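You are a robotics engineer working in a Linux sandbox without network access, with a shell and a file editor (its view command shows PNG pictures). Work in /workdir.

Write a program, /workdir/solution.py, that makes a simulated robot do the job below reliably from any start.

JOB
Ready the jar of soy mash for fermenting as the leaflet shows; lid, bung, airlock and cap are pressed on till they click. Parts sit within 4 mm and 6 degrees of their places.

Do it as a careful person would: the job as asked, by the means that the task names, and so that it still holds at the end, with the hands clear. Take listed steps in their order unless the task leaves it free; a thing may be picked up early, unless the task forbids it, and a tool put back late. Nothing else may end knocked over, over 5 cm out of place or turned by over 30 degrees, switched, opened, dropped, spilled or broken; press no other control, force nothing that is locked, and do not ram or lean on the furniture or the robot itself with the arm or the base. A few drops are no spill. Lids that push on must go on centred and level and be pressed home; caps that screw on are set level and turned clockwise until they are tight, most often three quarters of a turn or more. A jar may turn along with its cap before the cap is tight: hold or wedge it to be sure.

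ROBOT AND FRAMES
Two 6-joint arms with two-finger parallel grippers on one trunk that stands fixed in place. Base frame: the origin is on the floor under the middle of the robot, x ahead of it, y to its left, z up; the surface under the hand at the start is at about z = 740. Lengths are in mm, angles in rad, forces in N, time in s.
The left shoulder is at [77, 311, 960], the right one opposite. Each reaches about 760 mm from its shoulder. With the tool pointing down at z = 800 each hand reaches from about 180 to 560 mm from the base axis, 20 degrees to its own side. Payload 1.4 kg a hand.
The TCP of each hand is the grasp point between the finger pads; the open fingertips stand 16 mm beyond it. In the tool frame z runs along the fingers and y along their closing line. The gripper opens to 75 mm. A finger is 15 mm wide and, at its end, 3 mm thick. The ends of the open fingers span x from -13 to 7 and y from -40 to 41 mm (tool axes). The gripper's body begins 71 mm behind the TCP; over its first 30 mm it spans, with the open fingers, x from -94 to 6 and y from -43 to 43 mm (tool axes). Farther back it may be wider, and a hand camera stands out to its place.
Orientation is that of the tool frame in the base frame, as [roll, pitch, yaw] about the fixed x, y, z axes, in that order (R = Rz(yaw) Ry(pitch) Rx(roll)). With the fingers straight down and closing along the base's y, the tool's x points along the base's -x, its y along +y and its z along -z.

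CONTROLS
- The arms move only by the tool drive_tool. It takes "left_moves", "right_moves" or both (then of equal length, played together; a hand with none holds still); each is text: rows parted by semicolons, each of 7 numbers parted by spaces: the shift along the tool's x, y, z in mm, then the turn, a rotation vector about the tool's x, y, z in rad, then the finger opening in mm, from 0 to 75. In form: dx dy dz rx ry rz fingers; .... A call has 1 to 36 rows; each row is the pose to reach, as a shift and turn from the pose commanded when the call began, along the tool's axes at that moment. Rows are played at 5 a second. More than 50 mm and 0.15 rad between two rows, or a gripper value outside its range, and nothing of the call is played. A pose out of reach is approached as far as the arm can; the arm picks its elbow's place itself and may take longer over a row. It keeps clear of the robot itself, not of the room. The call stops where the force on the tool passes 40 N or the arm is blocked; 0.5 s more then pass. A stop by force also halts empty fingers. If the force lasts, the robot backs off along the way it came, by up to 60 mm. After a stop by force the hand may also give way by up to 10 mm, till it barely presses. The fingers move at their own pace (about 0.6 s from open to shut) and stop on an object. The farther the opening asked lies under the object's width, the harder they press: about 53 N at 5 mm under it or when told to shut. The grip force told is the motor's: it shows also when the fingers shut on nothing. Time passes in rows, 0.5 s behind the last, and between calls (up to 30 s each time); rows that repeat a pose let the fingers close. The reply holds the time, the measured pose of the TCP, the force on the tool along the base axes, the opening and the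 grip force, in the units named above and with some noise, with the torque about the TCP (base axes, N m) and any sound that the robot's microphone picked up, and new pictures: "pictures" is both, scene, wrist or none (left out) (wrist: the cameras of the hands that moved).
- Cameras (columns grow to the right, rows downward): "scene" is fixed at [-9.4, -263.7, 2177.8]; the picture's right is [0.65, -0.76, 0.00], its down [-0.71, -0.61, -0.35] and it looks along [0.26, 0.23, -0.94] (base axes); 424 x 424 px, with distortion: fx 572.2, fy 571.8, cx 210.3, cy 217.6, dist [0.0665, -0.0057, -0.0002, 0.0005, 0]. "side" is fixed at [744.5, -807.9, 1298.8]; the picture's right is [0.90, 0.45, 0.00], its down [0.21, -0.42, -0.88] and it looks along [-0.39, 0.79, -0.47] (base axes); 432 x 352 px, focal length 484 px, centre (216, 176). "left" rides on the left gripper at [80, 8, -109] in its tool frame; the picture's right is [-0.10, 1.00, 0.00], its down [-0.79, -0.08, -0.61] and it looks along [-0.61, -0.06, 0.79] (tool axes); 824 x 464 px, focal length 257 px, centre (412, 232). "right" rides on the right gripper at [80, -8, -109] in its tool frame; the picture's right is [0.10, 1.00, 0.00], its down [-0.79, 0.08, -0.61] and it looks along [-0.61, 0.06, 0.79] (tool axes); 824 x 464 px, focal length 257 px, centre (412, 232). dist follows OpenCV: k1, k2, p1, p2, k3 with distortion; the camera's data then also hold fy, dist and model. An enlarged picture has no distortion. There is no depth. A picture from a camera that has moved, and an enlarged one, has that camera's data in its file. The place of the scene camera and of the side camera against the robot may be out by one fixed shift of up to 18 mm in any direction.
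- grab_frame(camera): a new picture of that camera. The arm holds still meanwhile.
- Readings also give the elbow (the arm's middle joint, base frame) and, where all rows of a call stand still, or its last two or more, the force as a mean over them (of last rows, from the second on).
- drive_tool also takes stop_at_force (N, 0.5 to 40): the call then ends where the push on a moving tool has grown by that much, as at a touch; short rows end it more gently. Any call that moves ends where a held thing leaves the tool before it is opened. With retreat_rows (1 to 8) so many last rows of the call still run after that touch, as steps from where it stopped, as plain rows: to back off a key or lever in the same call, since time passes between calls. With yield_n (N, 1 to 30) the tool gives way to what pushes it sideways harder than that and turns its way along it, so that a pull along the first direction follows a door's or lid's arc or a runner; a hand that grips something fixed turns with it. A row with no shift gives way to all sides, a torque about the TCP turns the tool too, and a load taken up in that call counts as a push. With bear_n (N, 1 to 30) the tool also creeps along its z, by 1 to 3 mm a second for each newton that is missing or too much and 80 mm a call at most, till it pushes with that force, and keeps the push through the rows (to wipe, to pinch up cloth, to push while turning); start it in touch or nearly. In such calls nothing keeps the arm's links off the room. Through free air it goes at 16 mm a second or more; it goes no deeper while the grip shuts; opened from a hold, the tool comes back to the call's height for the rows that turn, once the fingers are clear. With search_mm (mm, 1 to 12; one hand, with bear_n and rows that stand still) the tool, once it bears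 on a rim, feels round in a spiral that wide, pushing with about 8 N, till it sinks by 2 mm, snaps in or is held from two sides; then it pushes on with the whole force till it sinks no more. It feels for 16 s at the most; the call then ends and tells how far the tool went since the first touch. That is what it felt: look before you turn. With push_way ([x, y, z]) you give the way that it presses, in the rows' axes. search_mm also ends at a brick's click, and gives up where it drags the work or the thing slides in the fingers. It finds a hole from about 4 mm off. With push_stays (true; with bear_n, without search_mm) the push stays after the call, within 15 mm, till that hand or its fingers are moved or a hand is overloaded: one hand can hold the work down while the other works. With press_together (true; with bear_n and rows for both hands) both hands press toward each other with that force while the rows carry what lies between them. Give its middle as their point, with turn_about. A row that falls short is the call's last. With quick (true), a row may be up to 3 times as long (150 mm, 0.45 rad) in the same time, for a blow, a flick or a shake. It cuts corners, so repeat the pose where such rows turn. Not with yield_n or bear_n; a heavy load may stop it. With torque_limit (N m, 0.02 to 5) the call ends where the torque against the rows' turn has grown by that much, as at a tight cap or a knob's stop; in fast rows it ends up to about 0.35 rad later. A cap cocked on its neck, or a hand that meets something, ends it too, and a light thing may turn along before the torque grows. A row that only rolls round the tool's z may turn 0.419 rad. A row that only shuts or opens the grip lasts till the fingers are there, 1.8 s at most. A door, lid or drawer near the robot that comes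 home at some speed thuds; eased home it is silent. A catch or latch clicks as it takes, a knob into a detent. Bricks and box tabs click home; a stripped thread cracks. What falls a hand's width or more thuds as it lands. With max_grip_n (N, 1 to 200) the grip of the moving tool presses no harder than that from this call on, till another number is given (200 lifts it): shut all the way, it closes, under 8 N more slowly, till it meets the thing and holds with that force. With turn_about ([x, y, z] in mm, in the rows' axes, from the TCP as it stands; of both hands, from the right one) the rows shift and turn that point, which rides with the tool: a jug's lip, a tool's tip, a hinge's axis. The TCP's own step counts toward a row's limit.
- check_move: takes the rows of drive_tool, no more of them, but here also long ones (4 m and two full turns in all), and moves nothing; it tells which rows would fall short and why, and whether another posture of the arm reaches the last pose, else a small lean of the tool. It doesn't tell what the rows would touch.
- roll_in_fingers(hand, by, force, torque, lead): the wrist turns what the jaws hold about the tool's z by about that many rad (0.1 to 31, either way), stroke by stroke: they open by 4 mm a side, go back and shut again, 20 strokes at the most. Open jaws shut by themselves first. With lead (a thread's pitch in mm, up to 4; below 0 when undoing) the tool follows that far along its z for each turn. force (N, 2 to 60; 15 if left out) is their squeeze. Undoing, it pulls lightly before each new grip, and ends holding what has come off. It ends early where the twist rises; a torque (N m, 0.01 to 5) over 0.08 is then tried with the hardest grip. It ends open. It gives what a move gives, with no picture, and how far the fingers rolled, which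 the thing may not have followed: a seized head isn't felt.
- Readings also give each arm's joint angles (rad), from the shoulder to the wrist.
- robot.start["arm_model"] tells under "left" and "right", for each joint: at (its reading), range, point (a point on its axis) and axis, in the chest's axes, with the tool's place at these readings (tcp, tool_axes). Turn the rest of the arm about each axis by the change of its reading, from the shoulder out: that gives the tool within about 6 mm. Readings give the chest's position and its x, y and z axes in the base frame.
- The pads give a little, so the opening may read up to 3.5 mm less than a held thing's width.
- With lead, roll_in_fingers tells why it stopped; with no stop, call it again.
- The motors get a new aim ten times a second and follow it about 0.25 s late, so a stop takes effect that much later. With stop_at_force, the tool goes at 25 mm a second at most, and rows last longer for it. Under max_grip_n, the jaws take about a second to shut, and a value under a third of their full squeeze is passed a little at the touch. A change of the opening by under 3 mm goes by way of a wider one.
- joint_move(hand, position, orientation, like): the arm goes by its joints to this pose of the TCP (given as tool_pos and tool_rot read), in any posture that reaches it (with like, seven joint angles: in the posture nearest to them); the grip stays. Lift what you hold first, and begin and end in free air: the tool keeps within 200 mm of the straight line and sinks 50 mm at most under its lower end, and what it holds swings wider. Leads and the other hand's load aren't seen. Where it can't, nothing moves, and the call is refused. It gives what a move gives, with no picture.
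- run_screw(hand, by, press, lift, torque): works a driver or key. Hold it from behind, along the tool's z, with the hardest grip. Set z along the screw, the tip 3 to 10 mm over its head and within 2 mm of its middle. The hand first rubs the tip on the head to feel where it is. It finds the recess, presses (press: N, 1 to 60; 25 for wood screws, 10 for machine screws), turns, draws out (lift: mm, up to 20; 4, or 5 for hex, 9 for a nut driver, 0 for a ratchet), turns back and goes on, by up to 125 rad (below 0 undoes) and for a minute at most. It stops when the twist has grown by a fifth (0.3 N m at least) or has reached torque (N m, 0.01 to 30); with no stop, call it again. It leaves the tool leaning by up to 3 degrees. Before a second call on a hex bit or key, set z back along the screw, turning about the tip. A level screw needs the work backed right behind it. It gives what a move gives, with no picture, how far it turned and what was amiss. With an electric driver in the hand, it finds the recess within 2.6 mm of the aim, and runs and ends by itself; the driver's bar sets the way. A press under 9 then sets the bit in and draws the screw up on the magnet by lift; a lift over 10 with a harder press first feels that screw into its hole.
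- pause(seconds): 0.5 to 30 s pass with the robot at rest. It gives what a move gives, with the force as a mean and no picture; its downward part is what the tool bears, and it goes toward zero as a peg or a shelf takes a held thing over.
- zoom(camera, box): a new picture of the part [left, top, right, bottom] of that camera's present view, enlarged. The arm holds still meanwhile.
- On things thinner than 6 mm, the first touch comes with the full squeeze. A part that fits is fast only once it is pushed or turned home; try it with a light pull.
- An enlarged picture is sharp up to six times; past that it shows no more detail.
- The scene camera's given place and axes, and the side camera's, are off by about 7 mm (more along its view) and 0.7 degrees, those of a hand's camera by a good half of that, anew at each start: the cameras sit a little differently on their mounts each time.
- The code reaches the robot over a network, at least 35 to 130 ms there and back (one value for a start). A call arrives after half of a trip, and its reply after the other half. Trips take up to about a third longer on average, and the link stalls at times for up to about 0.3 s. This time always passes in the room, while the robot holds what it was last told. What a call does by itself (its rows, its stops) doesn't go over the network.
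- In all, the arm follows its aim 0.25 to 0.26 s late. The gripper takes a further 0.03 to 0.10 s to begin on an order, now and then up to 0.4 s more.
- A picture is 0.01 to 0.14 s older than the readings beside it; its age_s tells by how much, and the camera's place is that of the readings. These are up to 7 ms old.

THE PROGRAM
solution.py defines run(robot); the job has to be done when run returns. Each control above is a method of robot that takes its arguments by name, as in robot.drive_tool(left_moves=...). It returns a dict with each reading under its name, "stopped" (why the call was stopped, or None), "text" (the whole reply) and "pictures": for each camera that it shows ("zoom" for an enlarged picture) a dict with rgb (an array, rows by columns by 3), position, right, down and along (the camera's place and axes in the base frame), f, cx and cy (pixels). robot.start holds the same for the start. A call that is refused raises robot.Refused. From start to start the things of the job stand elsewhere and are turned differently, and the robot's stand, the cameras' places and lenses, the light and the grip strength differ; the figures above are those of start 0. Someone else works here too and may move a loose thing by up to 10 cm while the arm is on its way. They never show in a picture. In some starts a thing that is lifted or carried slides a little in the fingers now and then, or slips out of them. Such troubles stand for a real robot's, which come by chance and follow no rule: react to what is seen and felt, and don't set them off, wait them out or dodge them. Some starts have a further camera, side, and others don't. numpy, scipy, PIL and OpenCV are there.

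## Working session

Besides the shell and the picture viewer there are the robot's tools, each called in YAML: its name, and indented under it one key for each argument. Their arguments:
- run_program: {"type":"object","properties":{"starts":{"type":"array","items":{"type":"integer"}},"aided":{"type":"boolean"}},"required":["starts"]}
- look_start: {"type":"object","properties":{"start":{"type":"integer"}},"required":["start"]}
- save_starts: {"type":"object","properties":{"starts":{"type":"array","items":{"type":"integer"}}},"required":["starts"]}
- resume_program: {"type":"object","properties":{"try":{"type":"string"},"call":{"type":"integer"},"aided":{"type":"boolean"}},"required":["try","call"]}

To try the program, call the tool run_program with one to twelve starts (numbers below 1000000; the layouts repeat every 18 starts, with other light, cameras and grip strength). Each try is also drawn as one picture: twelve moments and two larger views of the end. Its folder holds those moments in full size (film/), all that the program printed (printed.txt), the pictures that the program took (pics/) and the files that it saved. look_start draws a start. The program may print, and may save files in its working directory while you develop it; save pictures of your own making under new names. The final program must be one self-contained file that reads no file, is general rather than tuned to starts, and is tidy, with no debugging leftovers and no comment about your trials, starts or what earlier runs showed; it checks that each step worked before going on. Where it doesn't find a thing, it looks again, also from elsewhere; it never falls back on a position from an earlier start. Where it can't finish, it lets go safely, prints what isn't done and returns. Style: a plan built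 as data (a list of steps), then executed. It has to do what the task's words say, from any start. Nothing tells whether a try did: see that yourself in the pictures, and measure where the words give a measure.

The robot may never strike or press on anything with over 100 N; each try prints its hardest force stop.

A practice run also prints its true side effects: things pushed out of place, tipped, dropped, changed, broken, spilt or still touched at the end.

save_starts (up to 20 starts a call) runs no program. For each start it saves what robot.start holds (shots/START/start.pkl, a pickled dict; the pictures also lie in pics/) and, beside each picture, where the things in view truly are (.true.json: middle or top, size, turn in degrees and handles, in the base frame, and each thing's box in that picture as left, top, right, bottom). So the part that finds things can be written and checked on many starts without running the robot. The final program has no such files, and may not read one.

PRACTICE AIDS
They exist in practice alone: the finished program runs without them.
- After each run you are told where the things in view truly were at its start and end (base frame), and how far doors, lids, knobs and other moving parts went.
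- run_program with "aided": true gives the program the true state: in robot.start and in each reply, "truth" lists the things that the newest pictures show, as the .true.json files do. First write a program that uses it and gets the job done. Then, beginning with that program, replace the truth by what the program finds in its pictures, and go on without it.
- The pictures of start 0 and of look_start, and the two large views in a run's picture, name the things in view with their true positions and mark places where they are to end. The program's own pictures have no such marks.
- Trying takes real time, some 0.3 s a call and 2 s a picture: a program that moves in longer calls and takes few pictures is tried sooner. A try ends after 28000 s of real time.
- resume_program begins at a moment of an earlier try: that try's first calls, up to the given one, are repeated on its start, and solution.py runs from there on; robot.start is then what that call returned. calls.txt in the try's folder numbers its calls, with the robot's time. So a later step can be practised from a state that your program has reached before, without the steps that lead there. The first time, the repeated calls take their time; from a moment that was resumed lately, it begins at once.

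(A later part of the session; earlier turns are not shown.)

```bash
cd /workdir && cat src/40_survey.py src/50_arm.py
```

```text
# ---------------------------------------------------------------------------------- the table from above

WORK_AREA = np.array([[170, -640], [780, -640], [780, 580], [300, 580]], float)
BOARD_TOP = TABLE + 10


def take_overview(robot, rig):
    """One sharp picture of the work area, pieced together from enlargements by the scene camera."""
    frame = View(robot.start["pictures"]["scene"], rig)
    corners = np.vstack([np.c_[WORK_AREA, np.full(4, TABLE + height)] for height in (0, 80)])
    outline = cv2.convexHull(np.clip(frame.project(corners)[0], 0, frame.size).astype(np.float32))
    low, high = outline.min((0, 1)), outline.max((0, 1))
    scale = frame.grain(corners.mean(0)) / 0.8
    tile = frame.size / scale
    counts = np.maximum(np.ceil((high - low - 0.06 * tile) / (0.94 * tile)).astype(int), 1)
    centre = (frame.centre + 0.5 - low) * scale
    mosaic = np.zeros((*((high - low) * scale).astype(int)[::-1], 3), np.uint8)
    for cell in itertools.product(*map(range, counts)):
        middle = (low + high) / 2 + (cell - (counts - 1) / 2) * 0.94 * tile
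        first = np.clip(middle - tile / 2, 0, frame.size - tile)
        square = (first + np.array([[0, 0], [1, 0], [1, 1], [0, 1]]) * tile).astype(np.float32)
        if cv2.intersectConvexConvex(outline, square)[0] < 0.03 * tile.prod():
            continue
        piece = robot.zoom(camera="scene", box=[round(float(v)) for v in (*first, *(first + tile))])["pictures"]["zoom"]
        seen = frame.rgb[int(first[1]):int(first[1] + tile[1]), int(first[0]):int(first[0] + tile[0])]
        shrunk = cv2.resize(piece["rgb"], seen.shape[1::-1], interpolation=cv2.INTER_AREA)
        gain = 0.8 * np.median((seen + 1.0) / (shrunk + 1.0), (0, 1))
        ratio = frame.focal * scale / piece["f"]
        shift = centre - 0.5 - ratio * (np.array([piece["cx"], piece["cy"]]) - 0.5)
        cv2.warpAffine(cv2.transform(piece["rgb"], np.diag(gain)), np.c_[np.eye(2) * ratio, shift], mosaic.shape[1::-1],
                       mosaic, cv2.INTER_CUBIC, cv2.BORDER_TRANSPARENT)
    return View({"rgb": mosaic, "f": frame.focal * scale, "cx": centre[0], "cy": centre[1]}, rig)


def resting(shape, place, axis, floor):
    """The pose of a body with its middle over a place and its lowest point at a height."""
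    pose = Pose.along(place - shape.middle * axis, axis)
    return pose.moved(UP * (floor - shape.lowest(pose)[2]))


def rest_axes(tilts, count=12):
    """The directions that a thing's axis can have at these tilts."""
    return [heading(side) * np.sin(tilt * DEGREE) + UP * np.cos(tilt * DEGREE)
            for tilt in tilts for side in np.linspace(0, 2 * np.pi, count if tilt % 180 else 1, endpoint=False)]


def largest_patches(mask, least):
    """The pixels of each connected patch that has at least so many, largest first."""
    _, labels, stats, _ = cv2.connectedComponentsWithStats(mask.astype(np.uint8))
    order = 1 + np.argsort(-stats[1:, cv2.CC_STAT_AREA])
    return [np.argwhere(labels == label)[:, ::-1] for label in order if stats[label, cv2.CC_STAT_AREA] >= least]


class Survey:
    """Searches an overview for things by colour and outline. What is found is struck from the search."""

    def __init__(self, view):
        self.view, self.wood, self.paper = view, [], []
        logs = np.log(cv2.GaussianBlur(view.rgb, (0, 0), 1).astype(np.float32) + 5)
        self.tints = np.dstack([logs[..., 0] - logs[..., 1], logs[..., 2] - logs[..., 1], logs[..., 1]])
        self.free = np.zeros(view.rgb.shape[:2], np.float32)
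        self.paint(view.project(np.c_[WORK_AREA, np.full(4, TABLE)])[0], 1)
        self.grain = view.grain(np.r_[WORK_AREA.mean(0), TABLE])
        samples = self.tints[::8, ::8][self.free[::8, ::8] > 0]
        cloth = np.percentile(samples, [25, 50, 50], axis=0).diagonal()
        for _ in range(12):
            cloth = np.average(samples, 0, np.exp(-0.5 * length((samples - cloth) / [0.05, 0.05, 0.4]) ** 2))
        self.tints -= cloth
        self.ground = np.maximum(CLOTH.likeness(self.tints), WOOD.likeness(self.tints))
        table = np.vstack(largest_patches(self.thick(CLOTH.likeness(self.tints) * self.free > 0.7, 15), 20000 / self.grain ** 2))
        self.free[:] = 0
        self.paint(table, 1)

    def paint(self, pixels, value):
        cv2.fillConvexPoly(self.free, cv2.convexHull(np.round(pixels).astype(np.int32)), value)

    def thick(self, mask, width):
        """The parts of a mask that are at least so many mm wide."""
        radius = width / 2 / self.grain
        core = cv2.distanceTransform(mask.astype(np.uint8), cv2.DIST_L2, 5) > radius
        return cv2.distanceTransform((~core).astype(np.uint8), cv2.DIST_L2, 5) <= radius + 1

    def strike(self, shape, pose):
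        """Takes the place of a body from the search; a ring leaves its middle free."""
        pixels = self.view.project(pose.outward(shape.skin))[0].reshape(-1, 16, 2)
        for i in range(16):
            self.paint(pixels[:, [i - 1, i]].reshape(-1, 2), 0)

    def find_boards(self):
        wood = self.thick(~self.thick(WOOD.likeness(self.tints) * self.free < 0.4, 9), 16)
        self.wood = [cv2.convexHull(pixels.astype(np.float32))[:, 0] for pixels in largest_patches(wood, 20000 / self.grain ** 2)]

    def find_leaflet(self):
        paper = self.thick(~self.thick(WHITE.likeness(self.tints) * self.free < 0.4, 4), 7)
        for pixels in largest_patches(paper, 8000 / self.grain ** 2):
            points = self.view.at_height(pixels, TABLE)
            if np.percentile(points[:, 0], 1) > 520 and np.ptp(points[:, 1]) > 200:
                self.paint(pixels, 0)
                self.paper = [pixels[::20]]
                return

    def boards(self):
        """The wooden boards, as (box, pose) pairs."""
        rectangles = [cv2.minAreaRect(self.view.at_height(pixels, BOARD_TOP)[:, :2].astype(np.float32)) for pixels in self.wood]
        return [(Box(*sides, 20), Pose([*middle, TABLE], turn(angle * DEGREE * UP)))
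                for middle, sides, angle in rectangles if min(sides) > 120 and middle[0] < 680]

    def fixtures(self):
        """The boards, and the leaflet that leans back behind the jar, as (box, pose) pairs."""
        fixtures = self.boards()
        for pixels in self.paper:
            points = self.view.at_height(pixels, TABLE)
            front = np.percentile(points[:, 0], 1)
            across = points[points[:, 0] < front + 40, 1]
            foot = Pose([front, (across.min() + across.max()) / 2, TABLE], turn([0, 15 * DEGREE, 0]))
            fixtures.append((Box(100, np.ptp(across), 280), foot * Pose([50, 0, 140])))
        return fixtures

    def landmark(self, shape, pose):
        """A landmark for a body that was seen at a pose, set down on what lies under it."""
        pixel = self.view.project(pose.at(shape.middle))[0]
        place = self.view.at_height(pixel, TABLE + 5 + pose.at(shape.middle)[2] - shape.lowest(pose)[2])
        aside = min([board.distance(frame.inward(place) * [1, 1, 0]) for board, frame in self.boards()], default=0)
        on_board, on_table = aside <= -10, aside > shape.radius + 8
        floor = BOARD_TOP if aside < 0 else TABLE
        if (on_board or on_table) and abs(pose.axis[2]) > 0.9:
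            return Landmark(resting(shape, place, UP * np.sign(pose.axis[2]), floor), 20, 0.5, 0.005)
        return Landmark(resting(shape, place, pose.axis, floor), 20, 4, 0.25)

    def likely_places(self, shape, likeness, count):
        """The pixels around which most of a colour lies, in a patch of a body's size with bare ground about it."""
        def blur(picture, reach):
            return cv2.GaussianBlur(cv2.resize(picture, None, fx=0.25, fy=0.25, interpolation=cv2.INTER_AREA),
                                    (0, 0), reach / self.grain / 4)

        score = blur(likeness, 0.75 * shape.radius) * blur(self.ground, 1.5 * shape.size) ** 2
        peaks = np.argwhere((score == cv2.dilate(score, np.ones((7, 7), np.uint8))) & (score > 0.002))
        return 4 * peaks[np.argsort(-score[tuple(peaks.T)])[:count], ::-1] + 1.5

    def mean_at(self, picture, pixels):
        columns, rows = np.clip(np.round(pixels), 0, self.view.size - 1).astype(int).T
        return picture[rows, columns].mean()

    def best_match(self, shape, likeness, ranked, lean, apart=True):
        """Refines the most promising poses, and keeps the one whose edges and colour agree best."""
        best, most = NO_MATCH, 0.15
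        for _, pose in sorted(ranked, key=lambda result: -result[0])[:5]:
            match = fit_edges(self.view, shape, pose, 10 + 70 * lean, lean)
            if match.quality < 0.4:
                continue
            inside = self.view.project(match.pose.outward(shape.filling))[0]
            _, rim, normals, _ = self.view.edges(shape, match.pose, 3)
            open_ground = np.maximum(*(self.mean_at(self.ground, rim + side * normals) for side in (4, -4))) if apart else 1
            merit = match.quality * np.sqrt(self.mean_at(likeness, inside) * open_ground) * (1.15 if match.pose.tilt < 0.5 else 1)
            if merit > most:
                best, most = match, merit
        return best

    def search(self, shape, likeness, tilts, lean=0.3):
        """Finds a body that rests within a lean of one of the tilts, given how likely each pixel belongs to it."""
        likeness = (1 - self.ground) * likeness
        likeness *= self.free * np.where(self.thick(likeness > 0.2, 2.7 * shape.radius), 0.1, 1)
        ranked, floor = [], TABLE + 5
        for pixel in self.likely_places(shape, likeness, 6):
            place = self.view.at_height(pixel, floor + min(shape.middle, 1.2 * shape.radius))
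            poses = [resting(shape, place, axis, floor) for axis in rest_axes(tilts, int(shape.size))]
            ranked += slide_outlines(self.view, shape, poses, 0.8 * shape.size, likeness)
        return self.best_match(shape, likeness, ranked, lean)

    def search_sleeve(self, jar):
        """Finds the sleeve on its circle round the jar."""
        likeness = SLEEVE.colour.likeness(self.tints) * np.maximum(self.free, 0.5)
        poses = [Pose(jar.position + SLEEVE_OFFSET * heading(side)) for side in np.arange(60) * 6 * DEGREE]
        ranked = [slide_outlines(self.view, SLEEVE.shape, [pose], 4, likeness)[0] for pose in poses]
        return self.best_match(SLEEVE.shape, likeness, ranked, 0.02, apart=False)
# ---------------------------------------------------------------------------------- arms

GRIP_POINT = np.array([1.0, 0.0, 10.0])
FINGERTIP = np.array([6.0, 0.0, 16.0])
PALM = Shape(tube(0, 65, 0, 200))
PALM_SEAT = Pose([-44, 0, -271])
CAMERA_HOUSING = Shape(tube(0, 22, 0, 28))
CAMERA_HOUSING_SEAT = Pose([85, 0, -131])
TRUNK = [(Shape(tube(0, 55, 0, 270)), Pose([x, y, TABLE])) for x, y in ((60, 300), (0, 0), (60, -300))]
ARM_THICKNESS = 112


def hand_cloud(opening):
    """Points all over a hand, in the tool's frame."""
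    sections = [Fingers(opening).section(side, back) for side in (1, -1) for back in (0, 4, 8, 13, 19, 26, 35, 46, 60, 78)]
    fingers = [np.linspace(corners[:2], corners[2:], int(np.ptp(corners[:, 0]) / 9) + 2).reshape(-1, 3) for corners in sections]
    palm = itertools.product(np.linspace(-94, 8, 6), np.linspace(-58, 58, 7), (-71, -103, -135))
    camera = itertools.product((25, 48, 71, 99), (-20, 0, 20), (-103, -131))
    wrist = itertools.product((-80, -8), (-40, 0, 40), (-170, -220, -270))
    return np.vstack([*fingers, *palm, *camera, *wrist])


HAND_SWEEP = np.vstack([hand_cloud(opening) for opening in (0, 38, 75)])
HAND = Cloud(HAND_SWEEP)


def hand_screens(tool):
    return [(PALM, tool * PALM_SEAT), (CAMERA_HOUSING, tool * CAMERA_HOUSING_SEAT)]


class Arm:
    """Moves one arm to true tool poses, making up for its calibration and its joints' friction."""

    STIFFNESS = np.array([80, 80, 80, 10, 10, 10]) * 1000.0
    FRICTION = np.array([4.5, 14, 10, 9, 7, 6]) * 1e-3
    LEVERS = np.array([500, 450, 400, 300, 250, 200])

    def __init__(self, robot, side):
        self.robot, self.side = robot, side
        self.rig = ArmRig(robot.start, side)
        self.chain = self.rig.chain
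        self.ways = np.ones(6)
        self.kicks = np.tile(1.4 * self.FRICTION, (2, 1))
        self.opening = 75.0
        self.clicked, self.latches = False, 0
        self.load = self.load_seat = self.hold = None
        self.outward = 1 if side == "left" else -1
        self.parking = Pose([280, 450 * self.outward, 990], tool_rotation(0, 0))
        self.read(robot.start)
        self.command, self.adrift = self.reading, True

    def anchor(self):
        """Commands the very pose that was last read, so that the rows to come have a known origin."""
        angles = Rotation.from_matrix(self.reading.rotation).as_euler("xyz")
        with contextlib.suppress(self.robot.Refused):
            reply = self.robot.joint_move(hand=self.side, position=self.reading.position.tolist(),
                                          orientation=angles.tolist(), like=np.insert(self.joints, 2, 0).tolist())
            self.command, self.adrift = self.reading, False
            self.read(reply)

    def read(self, reply):
        rotation = Rotation.from_euler("xyz", reply[self.side + "_tool_rot"]).as_matrix()
        self.reading = Pose(reply[self.side + "_tool_pos"], rotation)
        coarse = np.array(reply[self.side + "_joint angles"])[Chain.JOINTS]
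        self.joints = self.chain.inverse(self.reading, coarse)[0]
        self.width = reply[self.side + "_gripper_width"]
        self.force = np.array(reply[self.side + "_wrist_force"])
        snaps = reply["text"].count("snap") + reply["text"].count("click")
        self.clicked |= snaps > 0
        self.latches += snaps - reply["text"].count("pop")

    @property
    def true_joints(self):
        return self.rig.true_joints(self.joints, self.ways)

    @property
    def posture(self):
        return self.joints.copy(), self.ways.copy()

    @property
    def tool(self):
        return self.chain.forward(self.true_joints)[0]

    @property
    def cloud(self):
        """Points on the hand and its load, in the tool's frame."""
        if self.load is None:
            return hand_cloud(self.opening)
        return np.vstack([hand_cloud(self.width), self.load_seat.outward(self.load.shape.skin)])

    def elbow_room(self, joints, links):
        """The room that the arm would have at some joint angles, beside the links of the other."""
        return length(self.chain.links(joints)[:, None] - links).min() - ARM_THICKNESS

    def bearing(self, joints, point, force):
        """By how much the soft joints must be aimed past their places to lift a point of the tool with a force."""
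        return self.chain.forward(joints, point)[1][2] * force / self.STIFFNESS

    def send(self, aims):
        """Plays the motors' aims, one a row, with the load's weight made up for and long steps divided."""
        if self.load:
            aims = [aim + self.bearing(aim, self.load_seat.at(self.load.shape.middle), self.load.weight) for aim in aims]
        poses, commands = [], [self.chain.forward(self.chain.within(aim, 0.01))[0] for aim in aims]
        for before, after in zip([self.command] + commands, commands):
            step = before.step_to(after)
            count = int(max(length(step[:3]) / 48, length(step[3:]) / 0.14)) + 1
            poses += [before.toward(after, i / count) for i in range(1, count)] + [after]
        for first in range(0, len(poses), 36):
            batch = poses[first:first + 36]
            steps = [self.command.inverse() * pose for pose in batch]
            rows = [np.r_[step.position, turn_vector(step.rotation), self.opening] for step in steps]
            text = "; ".join(" ".join(f"{number:.5f}" for number in row) for row in rows)
            try:
                reply = self.robot.drive_tool(**{self.side + "_moves": text})
            except self.robot.Refused as refusal:
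                raise Setback(f"the {self.side} arm refused a move: {refusal}") from refusal
            self.read(reply)
            if reply["stopped"] or "out of reach" in reply["text"]:
                self.command, self.adrift = self.reading, True
                raise Setback(f"the {self.side} arm did not get there ({reply['stopped'] or 'out of reach'})")
            self.command = batch[-1]

    def follow(self, path):
        """Leads the joints through true angles, each aimed past its goal by its friction while it moves."""
        last, aims, lead = self.true_joints, [], np.zeros(6)
        for joints in path:
            moving = abs(joints - last) > 3e-3
            self.ways = np.where(moving, np.sign(joints - last), self.ways)
            last, lead = np.where(moving, joints, last), np.where(moving, self.ways * self.FRICTION, lead)
            aims.append(self.rig.read_joints(joints, self.ways) + lead)
        self.send(aims + [aims[-1], aims[-1] - lead])

    def reach(self, goal):
        """The true joint angles for a tool pose, or None if it lies beyond comfortable reach."""
        joints = self.chain.solve(goal)
        return joints if joints is not None and self.chain.spare(joints - self.rig.values[:6]).min() > 0.08 else None

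    def nearest(self, goal, joints):
        """The true joint angles, within the limits, that come nearest to a tool pose."""
        zeros = self.rig.values[:6]
        return self.chain.within(self.chain.inverse(goal, joints)[0] - zeros, 0.04) + zeros

    def travel(self, stations):
        """Goes through some sets of joint angles, easing in and out of each."""
        if self.adrift:
            self.anchor()
        path = []
        for start, end in zip([self.true_joints] + stations, stations):
            shares = np.linspace(0, 1, int(length((end - start) * self.LEVERS) / 25) + 3)[1:]
            path += [start + (end - start) * share ** 2 * (3 - 2 * share) for share in shares]
        self.follow(path)

    def glide(self, goal, pace=8.0):
        """Goes to a pose along a straight line."""
        tool, joints, path = self.tool, self.true_joints, []
        distance = length(tool.step_to(goal) * [1, 1, 1, 200, 200, 200])
        for share in np.linspace(0, 1, int(distance / pace) + 2)[1:]:
            joints = self.nearest(tool.toward(goal, share), joints)
            path.append(joints)
        self.follow(path)

    def settle(self, goal, point, tolerance=0.4):
        """Brings a point of the tool onto its goal, sideways exactly. The wrist alone makes the last steps."""
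        for _ in range(12):
            tool, jacobian = self.chain.forward(self.true_joints, point)
            miss, step = (tool * Pose(point)).step_to(goal * Pose(point)), np.zeros(6)
            if length(miss[:2]) > 4 or length(miss[3:5]) > 1.8 * DEGREE:
                step = np.linalg.solve(jacobian, miss)
            elif length(miss[:2]) > tolerance or not -3 < miss[2] < 1.5:
                step[[1, 3, 4]] = np.linalg.lstsq(jacobian[:3, [1, 3, 4]], miss[:3], rcond=0.05)[0]
                step *= abs(step) * length(jacobian[:3].T) > [0, 1.5, 0, 0.6 * tolerance, 0.6 * tolerance, 0]
            if not step.any():
                return
            self.kick(step)

    def kick(self, step):
        """Moves sticking joints a little, by a short pulse whose size is learnt."""
        before, which = self.joints, ((step > 0).astype(int), np.arange(6))
        self.send([before + step + np.sign(step) * self.kicks[which]] + [before + step] * 2)
        gone = self.joints - before
        self.ways = np.where(abs(gone) > 4e-3, np.sign(gone), self.ways)
        short = np.clip((step - gone) * np.sign(step), -0.005, 0.005)
        self.kicks[which] = np.clip(self.kicks[which] + short, 0, 4 * self.FRICTION)

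    def dip(self, depth):
        """Lowers the tool by the shoulder alone, while the other joints stick."""
        angle = depth / -self.chain.forward(self.true_joints)[1][2, 1] + self.FRICTION[1]
        shares = np.linspace(0, 1, int(depth / 2) + 4)[1:]
        self.ways[1] = 1
        self.send([self.joints + np.eye(6)[1] * angle * share for share in shares])

    def press(self, force):
        """Bears straight down with the fingertips, with a force that swells and fades."""
        push, slip = self.bearing(self.true_joints, FINGERTIP, -force), np.eye(6)[1] * self.FRICTION[1]
        swell = [self.joints + push * share + slip for share in np.linspace(0, 1.25, 11).clip(max=1)]
        fade = [self.joints + push * share - slip for share in np.linspace(0.8, -0.2, 6).clip(0)]
        self.send(swell + fade + [self.joints])

    def comes_loose(self):
        """Lifts the load a little, which is a light pull if it is fast, and tells whether it came along."""
        start = self.tool
        self.glide(start.moved(16 * UP), 4)
        return self.tool.position[2] > start.position[2] + 6

    def set_fingers(self, opening):
        self.opening = float(np.clip(opening, 0, 75))
        self.send([self.joints] * 2)

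    def grips(self, site):
        """Shuts the fingers and tells whether they have something as wide as a site between them."""
        self.set_fingers(0)
        return max(site.width - 5, 0.8) < self.width < site.width + 2
```

```bash
cd /workdir && cat src/60_bench.py src/70_planning.py
```

```text
# ---------------------------------------------------------------------------------- the bench

HOVER = 45
TOUCHING = -1000  # added to the margin of a way that would touch something


def raised(tool, height=HOVER):
    """A tool pose, lifted in the plane between its jaws."""
    jaws = tool.rotation[:, 1]
    return tool.moved(height * unit(UP - jaws * jaws[2]))


def clearance(cloud, tools, obstacles):
    """For each tool pose, the room that a cloud of points has to spare; farther from the fingertips it needs more."""
    points = np.array([tool.outward(cloud) for tool in tools])
    gaps = points[..., 2] - TABLE
    for body, pose in obstacles:
        gaps = np.minimum(gaps, body.distance(pose.inward(points)))
    return (gaps - 1 - 0.05 * np.maximum(16 - cloud[:, 2], 0)).min(1)


def route_margin(tools, gaps):
    """How much more room a way has than is wanted, which grows with the distance from its ends."""
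    places = np.array([tool.position for tool in tools])
    from_ends = length(places - places[[0, -1], None])
    wanted = gaps[[0, -1], None] + 0.15 * from_ends
    touches = (gaps < np.minimum(wanted[0], 0)) & (from_ends.min(0) > 12)
    return (gaps - wanted.min(0).clip(max=25)).min() + TOUCHING * touches.any()


def zoom_box(view, points, margin):
    """The part of a picture that holds some points and a margin in mm, enlarged six times at the most."""
    pixels = view.project(points)[0].clip(0, view.size)
    low, high = pixels.min(0), pixels.max(0)
    half = np.clip(((high - low + 2 * margin / view.grain(points.mean(0))) / view.size).max(), 1 / 6, 1) * view.size / 2
    middle = np.clip((low + high) / 2, half, view.size - half)
    return [round(float(value)) for value in (*(middle - half), *(middle + half))]


class Bench:
    """Knows where everything is, looks with the cameras and moves the arms clear of it all."""

    SEARCH_ORDER = [LID, PLATE, RING, *WEIGHTS, CAP, FLOAT, BUNG, HIGH_POST, LOW_POST, AIRLOCK, THERMOMETER]

    def __init__(self, robot):
        self.robot = robot
        self.arms = [Arm(robot, side) for side in ("left", "right")]
        self.scene = FixedRig(robot.start["pictures"]["scene"])
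        self.calibration = Calibration([self.scene] + [arm.rig for arm in self.arms])
        self.marks, self.fixtures, self.done = {}, [], []
        self.overview = None

    def other(self, arm):
        return self.arms[self.arms[0] is arm]

    def pose(self, thing):
        for arm in self.arms:
            if arm.load is thing:
                return arm.tool * arm.load_seat
        return self.marks[thing].pose

    @property
    def assembly(self):
        """The jar and the parts that are in their places, with the heights of their feet over the table."""
        seats = {JAR: 0.0}
        for step in self.done:
            seats[step.part] = seats.get(step.base, 0) + step.seat
        return seats

    @property
    def clicked(self):
        return any(arm.clicked for arm in self.arms)

    def forget_clicks(self):
        for arm in self.arms:
            arm.clicked = False

    def complete(self, step):
        """Notes a step as done; its part is known to stand upright from now on."""
        self.done.append(step)
        self.marks[step.part].spread[3:] = 0.01
        self.forget_clicks()

    def obstacles(self, without=None):
        bulk = {JAR: GLASS, CAP: TOWER if CAP in self.assembly else CAP.shape}
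        return TRUNK + self.fixtures + [(bulk.get(thing, thing.shape), self.pose(thing))
                                        for thing in self.marks if thing is not without]

    def screens(self, without=None):
        return [(thing.shape, self.pose(thing)) for thing in self.marks if thing is not without and not thing.clear]

    def adjust(self):
        self.calibration.adjust()
        self.fixtures = self.overview.fixtures()

    def survey(self):
        """Parks the arms and finds everything anew from above. The lid goes first, as it looks much like the jar."""
        self.park()
        self.overview = Survey(take_overview(self.robot, self.scene))
        self.overview.find_boards()
        self.marks = {arm.load: self.marks[arm.load] for arm in self.arms if arm.load}
        self.find_loose(LID, 0.8)
        self.find_assembly()
        for thing in self.SEARCH_ORDER:
            if thing is RING:
                self.overview.find_leaflet()
            self.find_loose(thing, 0)
        self.adjust()

    def enter(self, thing, shape, mark, match):
        self.marks[thing] = mark
        self.calibration.add(self.overview.view, mark, match)
        self.overview.strike(shape, match.pose)
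        self.overview.view.screens.append((shape, mark.pose))

    def find_loose(self, thing, least_quality):
        if thing not in self.marks and thing not in self.assembly:
            match = self.overview.search(thing.shape, thing.colour.likeness(self.overview.tints), thing.rests)
            if match.quality > least_quality:
                self.enter(thing, thing.shape, self.overview.landmark(thing.shape, match.pose), match)

    def find_assembly(self):
        """Finds the jar with all that is on it, and its sleeve."""
        survey, seats = self.overview, self.assembly
        shape = Shape(*[outline + [0, seat] for thing, seat in seats.items() if not thing.clear for outline in thing.shape.outlines])
        likeness = np.max([thing.colour.likeness(survey.tints) for thing in seats if thing.shape.radius > 25], 0)
        match = survey.search(shape, likeness, [0], 0.02)
        if match is NO_MATCH:
            raise Setback("the jar is not to be seen")
        jar = Pose(survey.view.at_height(survey.view.project(match.pose.at(shape.middle))[0], TABLE + shape.middle) - shape.middle * UP)
        self.marks.update({thing: Landmark(Pose(jar.at(seat)), 8, 1, 0.01) for thing, seat in seats.items()})
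        self.enter(JAR, shape, Landmark(jar, 20, 0.5, 0.003), match)
        survey.strike(GLASS, jar)
        match = survey.search_sleeve(jar)
        if match is not NO_MATCH:
            place = jar.position + SLEEVE_OFFSET * unit((match.pose.position - jar.position) * [1, 1, 0])
            self.enter(SLEEVE, SLEEVE.shape, Landmark(Pose(place), 20, 0.5, 0.003), match)

    def frame(self, arm):
        """The geometry of the picture that a hand's camera would take now."""
        return View(self.robot.start["pictures"][arm.side], arm.rig, arm.posture)

    def photograph(self, arm, box):
        return View(self.robot.zoom(camera=arm.side, box=box)["pictures"]["zoom"], arm.rig, arm.posture)

    def calibrate(self):
        """Seats each hand's camera by its fingertips, and has it look over the table from several sides."""
        for arm in self.arms:
            tips = arm.tool.outward(np.vstack([Fingers(arm.width).section(side, 0) for side in (1, -1)]))
            shift = find_fingertips(self.photograph(arm, zoom_box(self.frame(arm), tips, 20)), arm.tool, arm.width)
            if shift is not None:
                arm.rig.rough_seat = arm.rig.rough_seat.moved(shift @ arm.tool.rotation)
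            for x, y, azimuth, pitch in (420, 330, 0, 12), (340, 260, 15, 30), (420, 170, -35, 28):
                self.move(arm, Pose([x, y * arm.outward, 940], tool_rotation(azimuth * arm.outward * DEGREE, pitch * DEGREE)))
                self.look(arm)
            self.move(arm, arm.parking)

    def look(self, arm, wanted=(), slack=0.0):
        """Measures all that a hand's camera shows around the wanted things, and gives what it found."""
        frame = self.frame(arm)
        box = [0, 0, *frame.size.tolist()]
        if wanted:
            box = zoom_box(frame, np.vstack([self.pose(thing).outward(thing.shape.skin) for thing in wanted]), 8 + slack)
        view = self.photograph(arm, box)
        hands = [(Fingers(hand.width), hand.tool) for hand in self.arms] + hand_screens(self.other(arm).tool)
        found = []
        for thing in sorted(self.marks, key=lambda thing: (thing not in wanted, -thing.shape.size)):
            view.screens = hands + self.screens(without=thing)
            if self.sight(view, thing, thing in wanted, slack):
                found.append(thing)
                if len(found) < 3 and not wanted:
                    self.adjust()
        self.adjust()
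        return found

    def sight(self, view, thing, wanted, slack):
        """Measures one thing in a picture. Given slack, a wanted thing that is not where it was gets a new landmark."""
        mark, shape = self.marks[thing], thing.shape
        if view.grain(mark.pose.at(shape.middle)) > shape.size / 14 or view.shows(mark.pose.outward(shape.skin)).mean() < (0.15 if wanted else 0.5):
            return False
        covariance, ray = self.calibration.uncertainty(view, mark), unit(mark.pose.position - view.pose.position)
        spread, slack = np.sqrt(covariance.diagonal()), slack * wanted
        match = find_shape(view, shape, mark.pose, min(3 * spread[:3].max() + slack, 45),
                           np.sqrt(ray @ covariance[:3, :3] @ ray) + slack / 4, np.median(spread[3:]))
        if match.quality < (0.4 if wanted else 0.55):
            return False
        if self.calibration.surprise(view, mark, match) > 30:
            if not slack:
                return False
            if thing in self.assembly or thing is SLEEVE:
                self.marks[thing] = mark = Landmark(Pose(mark.pose.position), 20, *mark.spread[2:4])
            else:
                self.marks[thing] = mark = Landmark(mark.pose, 20, *np.maximum(mark.spread[2:4], [2, 0.1]))
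        self.calibration.add(view, mark, match)
        return True

    def lift(self, arm, least):
        """Raises a hand straight up, until it and its load are clear of all things; an empty hand then opens."""
        tools = [raised(arm.tool, min(height, HOVER)).moved(UP * max(height - HOVER, 0)) for height in range(least, 140, 5)]
        tools = list(itertools.takewhile(lambda tool: arm.reach(tool) is not None, tools)) or tools[:1]
        gaps = clearance(arm.cloud if arm.load else HAND_SWEEP, tools, self.obstacles(without=arm.load))
        arm.glide(tools[np.argmax(gaps.clip(max=15))], 6)
        if not arm.load and arm.opening < 75:
            arm.set_fingers(75)

    def route(self, arm, goal, joints):
        """The margin and the stations of the lowest way to a pose that keeps an arm and its load well clear."""
        other, cloud = self.other(arm), arm.cloud
        surroundings, links = (self.obstacles(without=arm.load), [(HAND, other.tool)]), other.chain.links(other.true_joints)
        best, most = None, -np.inf
        for detour, level in itertools.product(([], [arm.chain.solve(arm.parking)]), TABLE + np.arange(0, 360, 40)):
            up, over = (arm.nearest(pose.moved(UP * max(level - pose.position[2], 0)), near)
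                        for pose, near in ((arm.tool, arm.true_joints), (goal, joints)))
            legs = list(itertools.pairwise([arm.true_joints, up, *detour, over, joints]))
            path = np.vstack([np.linspace(start, end, int(length((end - start) * arm.LEVERS) / 12) + 2) for start, end in legs])
            tools = [arm.chain.lay_out(between)[0] for between in path]
            gaps = [clearance(cloud, tools, obstacles) for obstacles in surroundings]
            gaps.append(np.array([arm.elbow_room(between, links) for between in path]))
            margin = min(route_margin(tools, some) for some in gaps)
            if margin > most + 1:
                best, most = [end for start, end in legs if abs(end - start).max() > 0.005], margin
            if most > -2:
                break
        return most, best

    def move(self, arm, goal, make_way=True):
        """Takes a hand to a pose; the other hand is parked if it is in the way."""
        joints = arm.chain.solve(goal)
        if joints is None:
            raise Setback(f"the {arm.side} arm cannot reach that far")
        if abs(joints - arm.true_joints).max() < 0.025:
            return
        margin, stations = self.route(arm, goal, joints)
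        if margin < TOUCHING / 2 and make_way:
            self.move(self.other(arm), self.other(arm).parking, make_way=False)
            margin, stations = self.route(arm, goal, joints)
        if margin < TOUCHING / 2 and goal is not arm.parking:
            raise Setback(f"the {arm.side} arm has no clear way")
        arm.travel(stations)

    def park(self):
        for arm in sorted(self.arms, key=lambda arm: -arm.tool.position[2]):
            self.move(arm, arm.parking)
# ---------------------------------------------------------------------------------- planning

GAPE = 10.0  # by how much the fingers stand wider than a part, before they take it
AWKWARD = 12.0  # the cost from which it may pay to lay a part down and take it anew


@dataclass(frozen=True, eq=False)
class Hold:
    """A way to hold a part: at a site, with the tool pitched against the part's axis."""

    site: Site
    pitch: float

    def tool(self, pose, spin):
        rotation = pose.rotation @ tool_rotation(spin, self.pitch)
        return Pose(pose.at(self.site.height) + rotation @ ([0, self.site.aside, 0] - GRIP_POINT), rotation)


@dataclass
class Transfer:
    """Which arm takes a part how, and the tool's poses where it picks it up and lets it go."""

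    cost: float
    arm: Arm
    hold: Hold
    pick: Pose
    place: Pose
    final: bool = True


def possible_holds(part):
    """The holds in which only the pads touch the part."""
    holds = [Hold(site, pitch * DEGREE) for site in part.sites for pitch in range(-180, 180, 6)]
    lifted = Pose(UP * 1000)
    return [hold for hold in holds
            if clearance(hand_cloud(hold.site.width + GAPE), [hold.tool(lifted, 0.0)], [(part.shape, lifted)])[0] > 0]


def rate_holds(bench, arm, part, pose, holds, gape=GAPE, hover=HOVER):
    """For each hold that can be had with a part at a pose: its cost and the tool's pose, at the best spin."""
    spins = np.arctan2(pose.axis[1], pose.axis[0]) + np.arange(30) * 12 * DEGREE
    obstacles = [(body, frame) for body, frame in bench.obstacles(without=part)
                 if length(frame.position - pose.position) < 260 + body.size]
    rated = {}
    for hold in holds:
        tools, costs = [], []
        for tool in (hold.tool(pose, spin) for spin in spins):
            if tool.axis[2] > -0.2 or abs(tool.rotation[2, 1]) > 0.45:
                continue
            joints = arm.reach(tool)
            above = None if joints is None else arm.reach(raised(tool, hover))
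            if above is not None:
                spare = np.minimum(arm.chain.spare(joints), arm.chain.spare(above)).clip(0.05)
                tools.append(tool)
                costs.append(((0.15 / spare) ** 2).sum() + 0.4 * (joints[4] - np.pi / 2) ** 2 + 0.2 * joints[5] ** 2
                             + (tool.rotation[2, 1] / 0.3) ** 2 + (min(tool.position[1] * arm.outward - 50, 0) / 120) ** 2)
        if tools:
            cloud = hand_cloud(hold.site.width + gape)
            gaps = clearance(cloud, tools + [raised(tool, 20) for tool in tools], obstacles).reshape(2, -1).min(0)
            costs = np.where(gaps > 0, costs + 4 / (2 + abs(gaps)), np.inf)
            if np.isfinite(costs.min()):
                rated[hold] = costs.min(), tools[costs.argmin()]
    return rated


def over_base(bench, step, height):
    """The upright pose of a step's part over the mouth of its base, with its foot at a height."""
    return Pose(bench.pose(step.base).at(step.entry) + UP * (height - step.entry))


def staging_poses(bench, arm, part):
    """Poses in which a part could be laid down on bare table, to be taken anew."""
    obstacles = bench.obstacles(without=part)
    places = [np.array([x, y * arm.outward, TABLE]) for x in (280, 330, 380, 430) for y in range(0, 560, 40)]
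    room = [min(body.distance(frame.inward(place + 8 * UP + 55 * heading(np.arange(12) * np.pi / 6))).min()
                for body, frame in obstacles) for place in places]
    places = [place for place, gap in zip(places, room) if gap > 25]
    places.sort(key=lambda place: length(place - [340, 330 * arm.outward, TABLE]))
    return [resting(part.shape, place, axis, TABLE + 1) for place in places[:12:3] for axis in rest_axes(part.rests)]


def rate_places(bench, arm, step, holds):
    """For each hold in which an arm can do a step: its cost and the tool's pose where the part may be let go."""
    rated = rate_holds(bench, arm, step.part, over_base(bench, step, step.seat + step.slide), holds, 6, step.depth + 35)
    return {hold: (cost + hold.site.cost + ((hold.pitch - 0.6) / 0.35) ** 2, tool) for hold, (cost, tool) in rated.items()}


def plan_transfer(bench, step):
    """The best way to bring a part to its place; if no one hold serves at both ends, to a better pose on the table."""
    part, holds = step.part, possible_holds(step.part)
    places = {arm: rate_places(bench, arm, step, holds) for arm in bench.arms}
    transfers = [Transfer(cost + places[arm][hold][0], arm, hold, tool, places[arm][hold][1]) for arm in bench.arms
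                 for hold, (cost, tool) in rate_holds(bench, arm, part, bench.pose(part), places[arm]).items()]
    for arm in bench.arms if all(transfer.cost > AWKWARD for transfer in transfers) else []:
        picks = rate_holds(bench, arm, part, bench.pose(part), holds)
        for pose in staging_poses(bench, arm, part) if picks else []:
            onward = [cost + places[heir][hold][0] for heir in bench.arms
                      for hold, (cost, _) in rate_holds(bench, heir, part, pose, places[heir]).items()]
            for hold, (cost, tool) in (rate_holds(bench, arm, part, pose, picks) if onward else {}).items():
                cost += picks[hold][0] + min(onward) + AWKWARD / 2
                transfers.append(Transfer(cost, arm, hold, picks[hold][1], tool, final=False))
    if not transfers:
        raise Setback(f"the {part.name} cannot be taken as it lies")
    return min(transfers, key=lambda transfer: transfer.cost)


def watch_post(bench, step, transfer):
    """A pose for the free hand from which it sees the part meet its base, across the working hand's view."""
    watcher, shape = bench.other(transfer.arm), step.part.shape
    held, base = over_base(bench, step, step.entry + 3), bench.pose(step.base)
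    working = transfer.place.moved(UP * (step.depth + 3))
    mouth = step.base.shape.skin[step.base.shape.skin[:, 2] > 0.7 * step.base.shape.height]
    points = np.vstack([held.outward(shape.skin), base.outward(mouth)])
    screens = [(body, pose) for body, pose in bench.screens(without=step.part) if body is not step.base.shape]
    screens += hand_screens(working) + [(Fingers(transfer.hold.site.width), working)]
    passed = transfer.place, working, transfer.arm.tool, raised(working)
    obstacles = bench.obstacles() + [(HAND, tool) for tool in passed]
    links = np.vstack([transfer.arm.chain.links(transfer.arm.chain.inverse(tool, transfer.arm.true_joints)[0]) for tool in passed])
    own_view = unit((held.position - (working * transfer.arm.rig.seat).position) * [1, 1, 0])
    posts = []
    for azimuth, elevation, distance in itertools.product(np.arange(-110, 21, 10) * DEGREE * watcher.outward,
                                                          np.array([18, 28, 38]) * DEGREE, (300, 360)):
        eye = held.position - distance * (heading(azimuth) * np.cos(elevation) - UP * np.sin(elevation))
        rotation = tool_rotation(azimuth, 58 * DEGREE - elevation)
        tool = Pose(eye - rotation @ watcher.rig.seat.position, rotation)
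        joints = watcher.reach(tool)
        if joints is None or min(clearance(hand_cloud(75), [tool], obstacles)[0], watcher.elbow_room(joints, links)) < 20:
            continue
        hidden = np.any([body.hides(pose.inward(eye), pose.inward(points)) for body, pose in screens], 0)
        seen = np.prod([1.1 - share.mean() for share in np.split(hidden, [len(shape.skin)])])
        across = length(np.cross(own_view, heading(azimuth)))
        posts.append((seen * across * np.cos(elevation) - distance / 2000 - length(tool.position - watcher.tool.position) / 5000, tool))
    if not posts:
        raise Setback(f"there is no place from which to watch the {step.base.name}")
    return max(posts, key=lambda post: post[0])[1]
```

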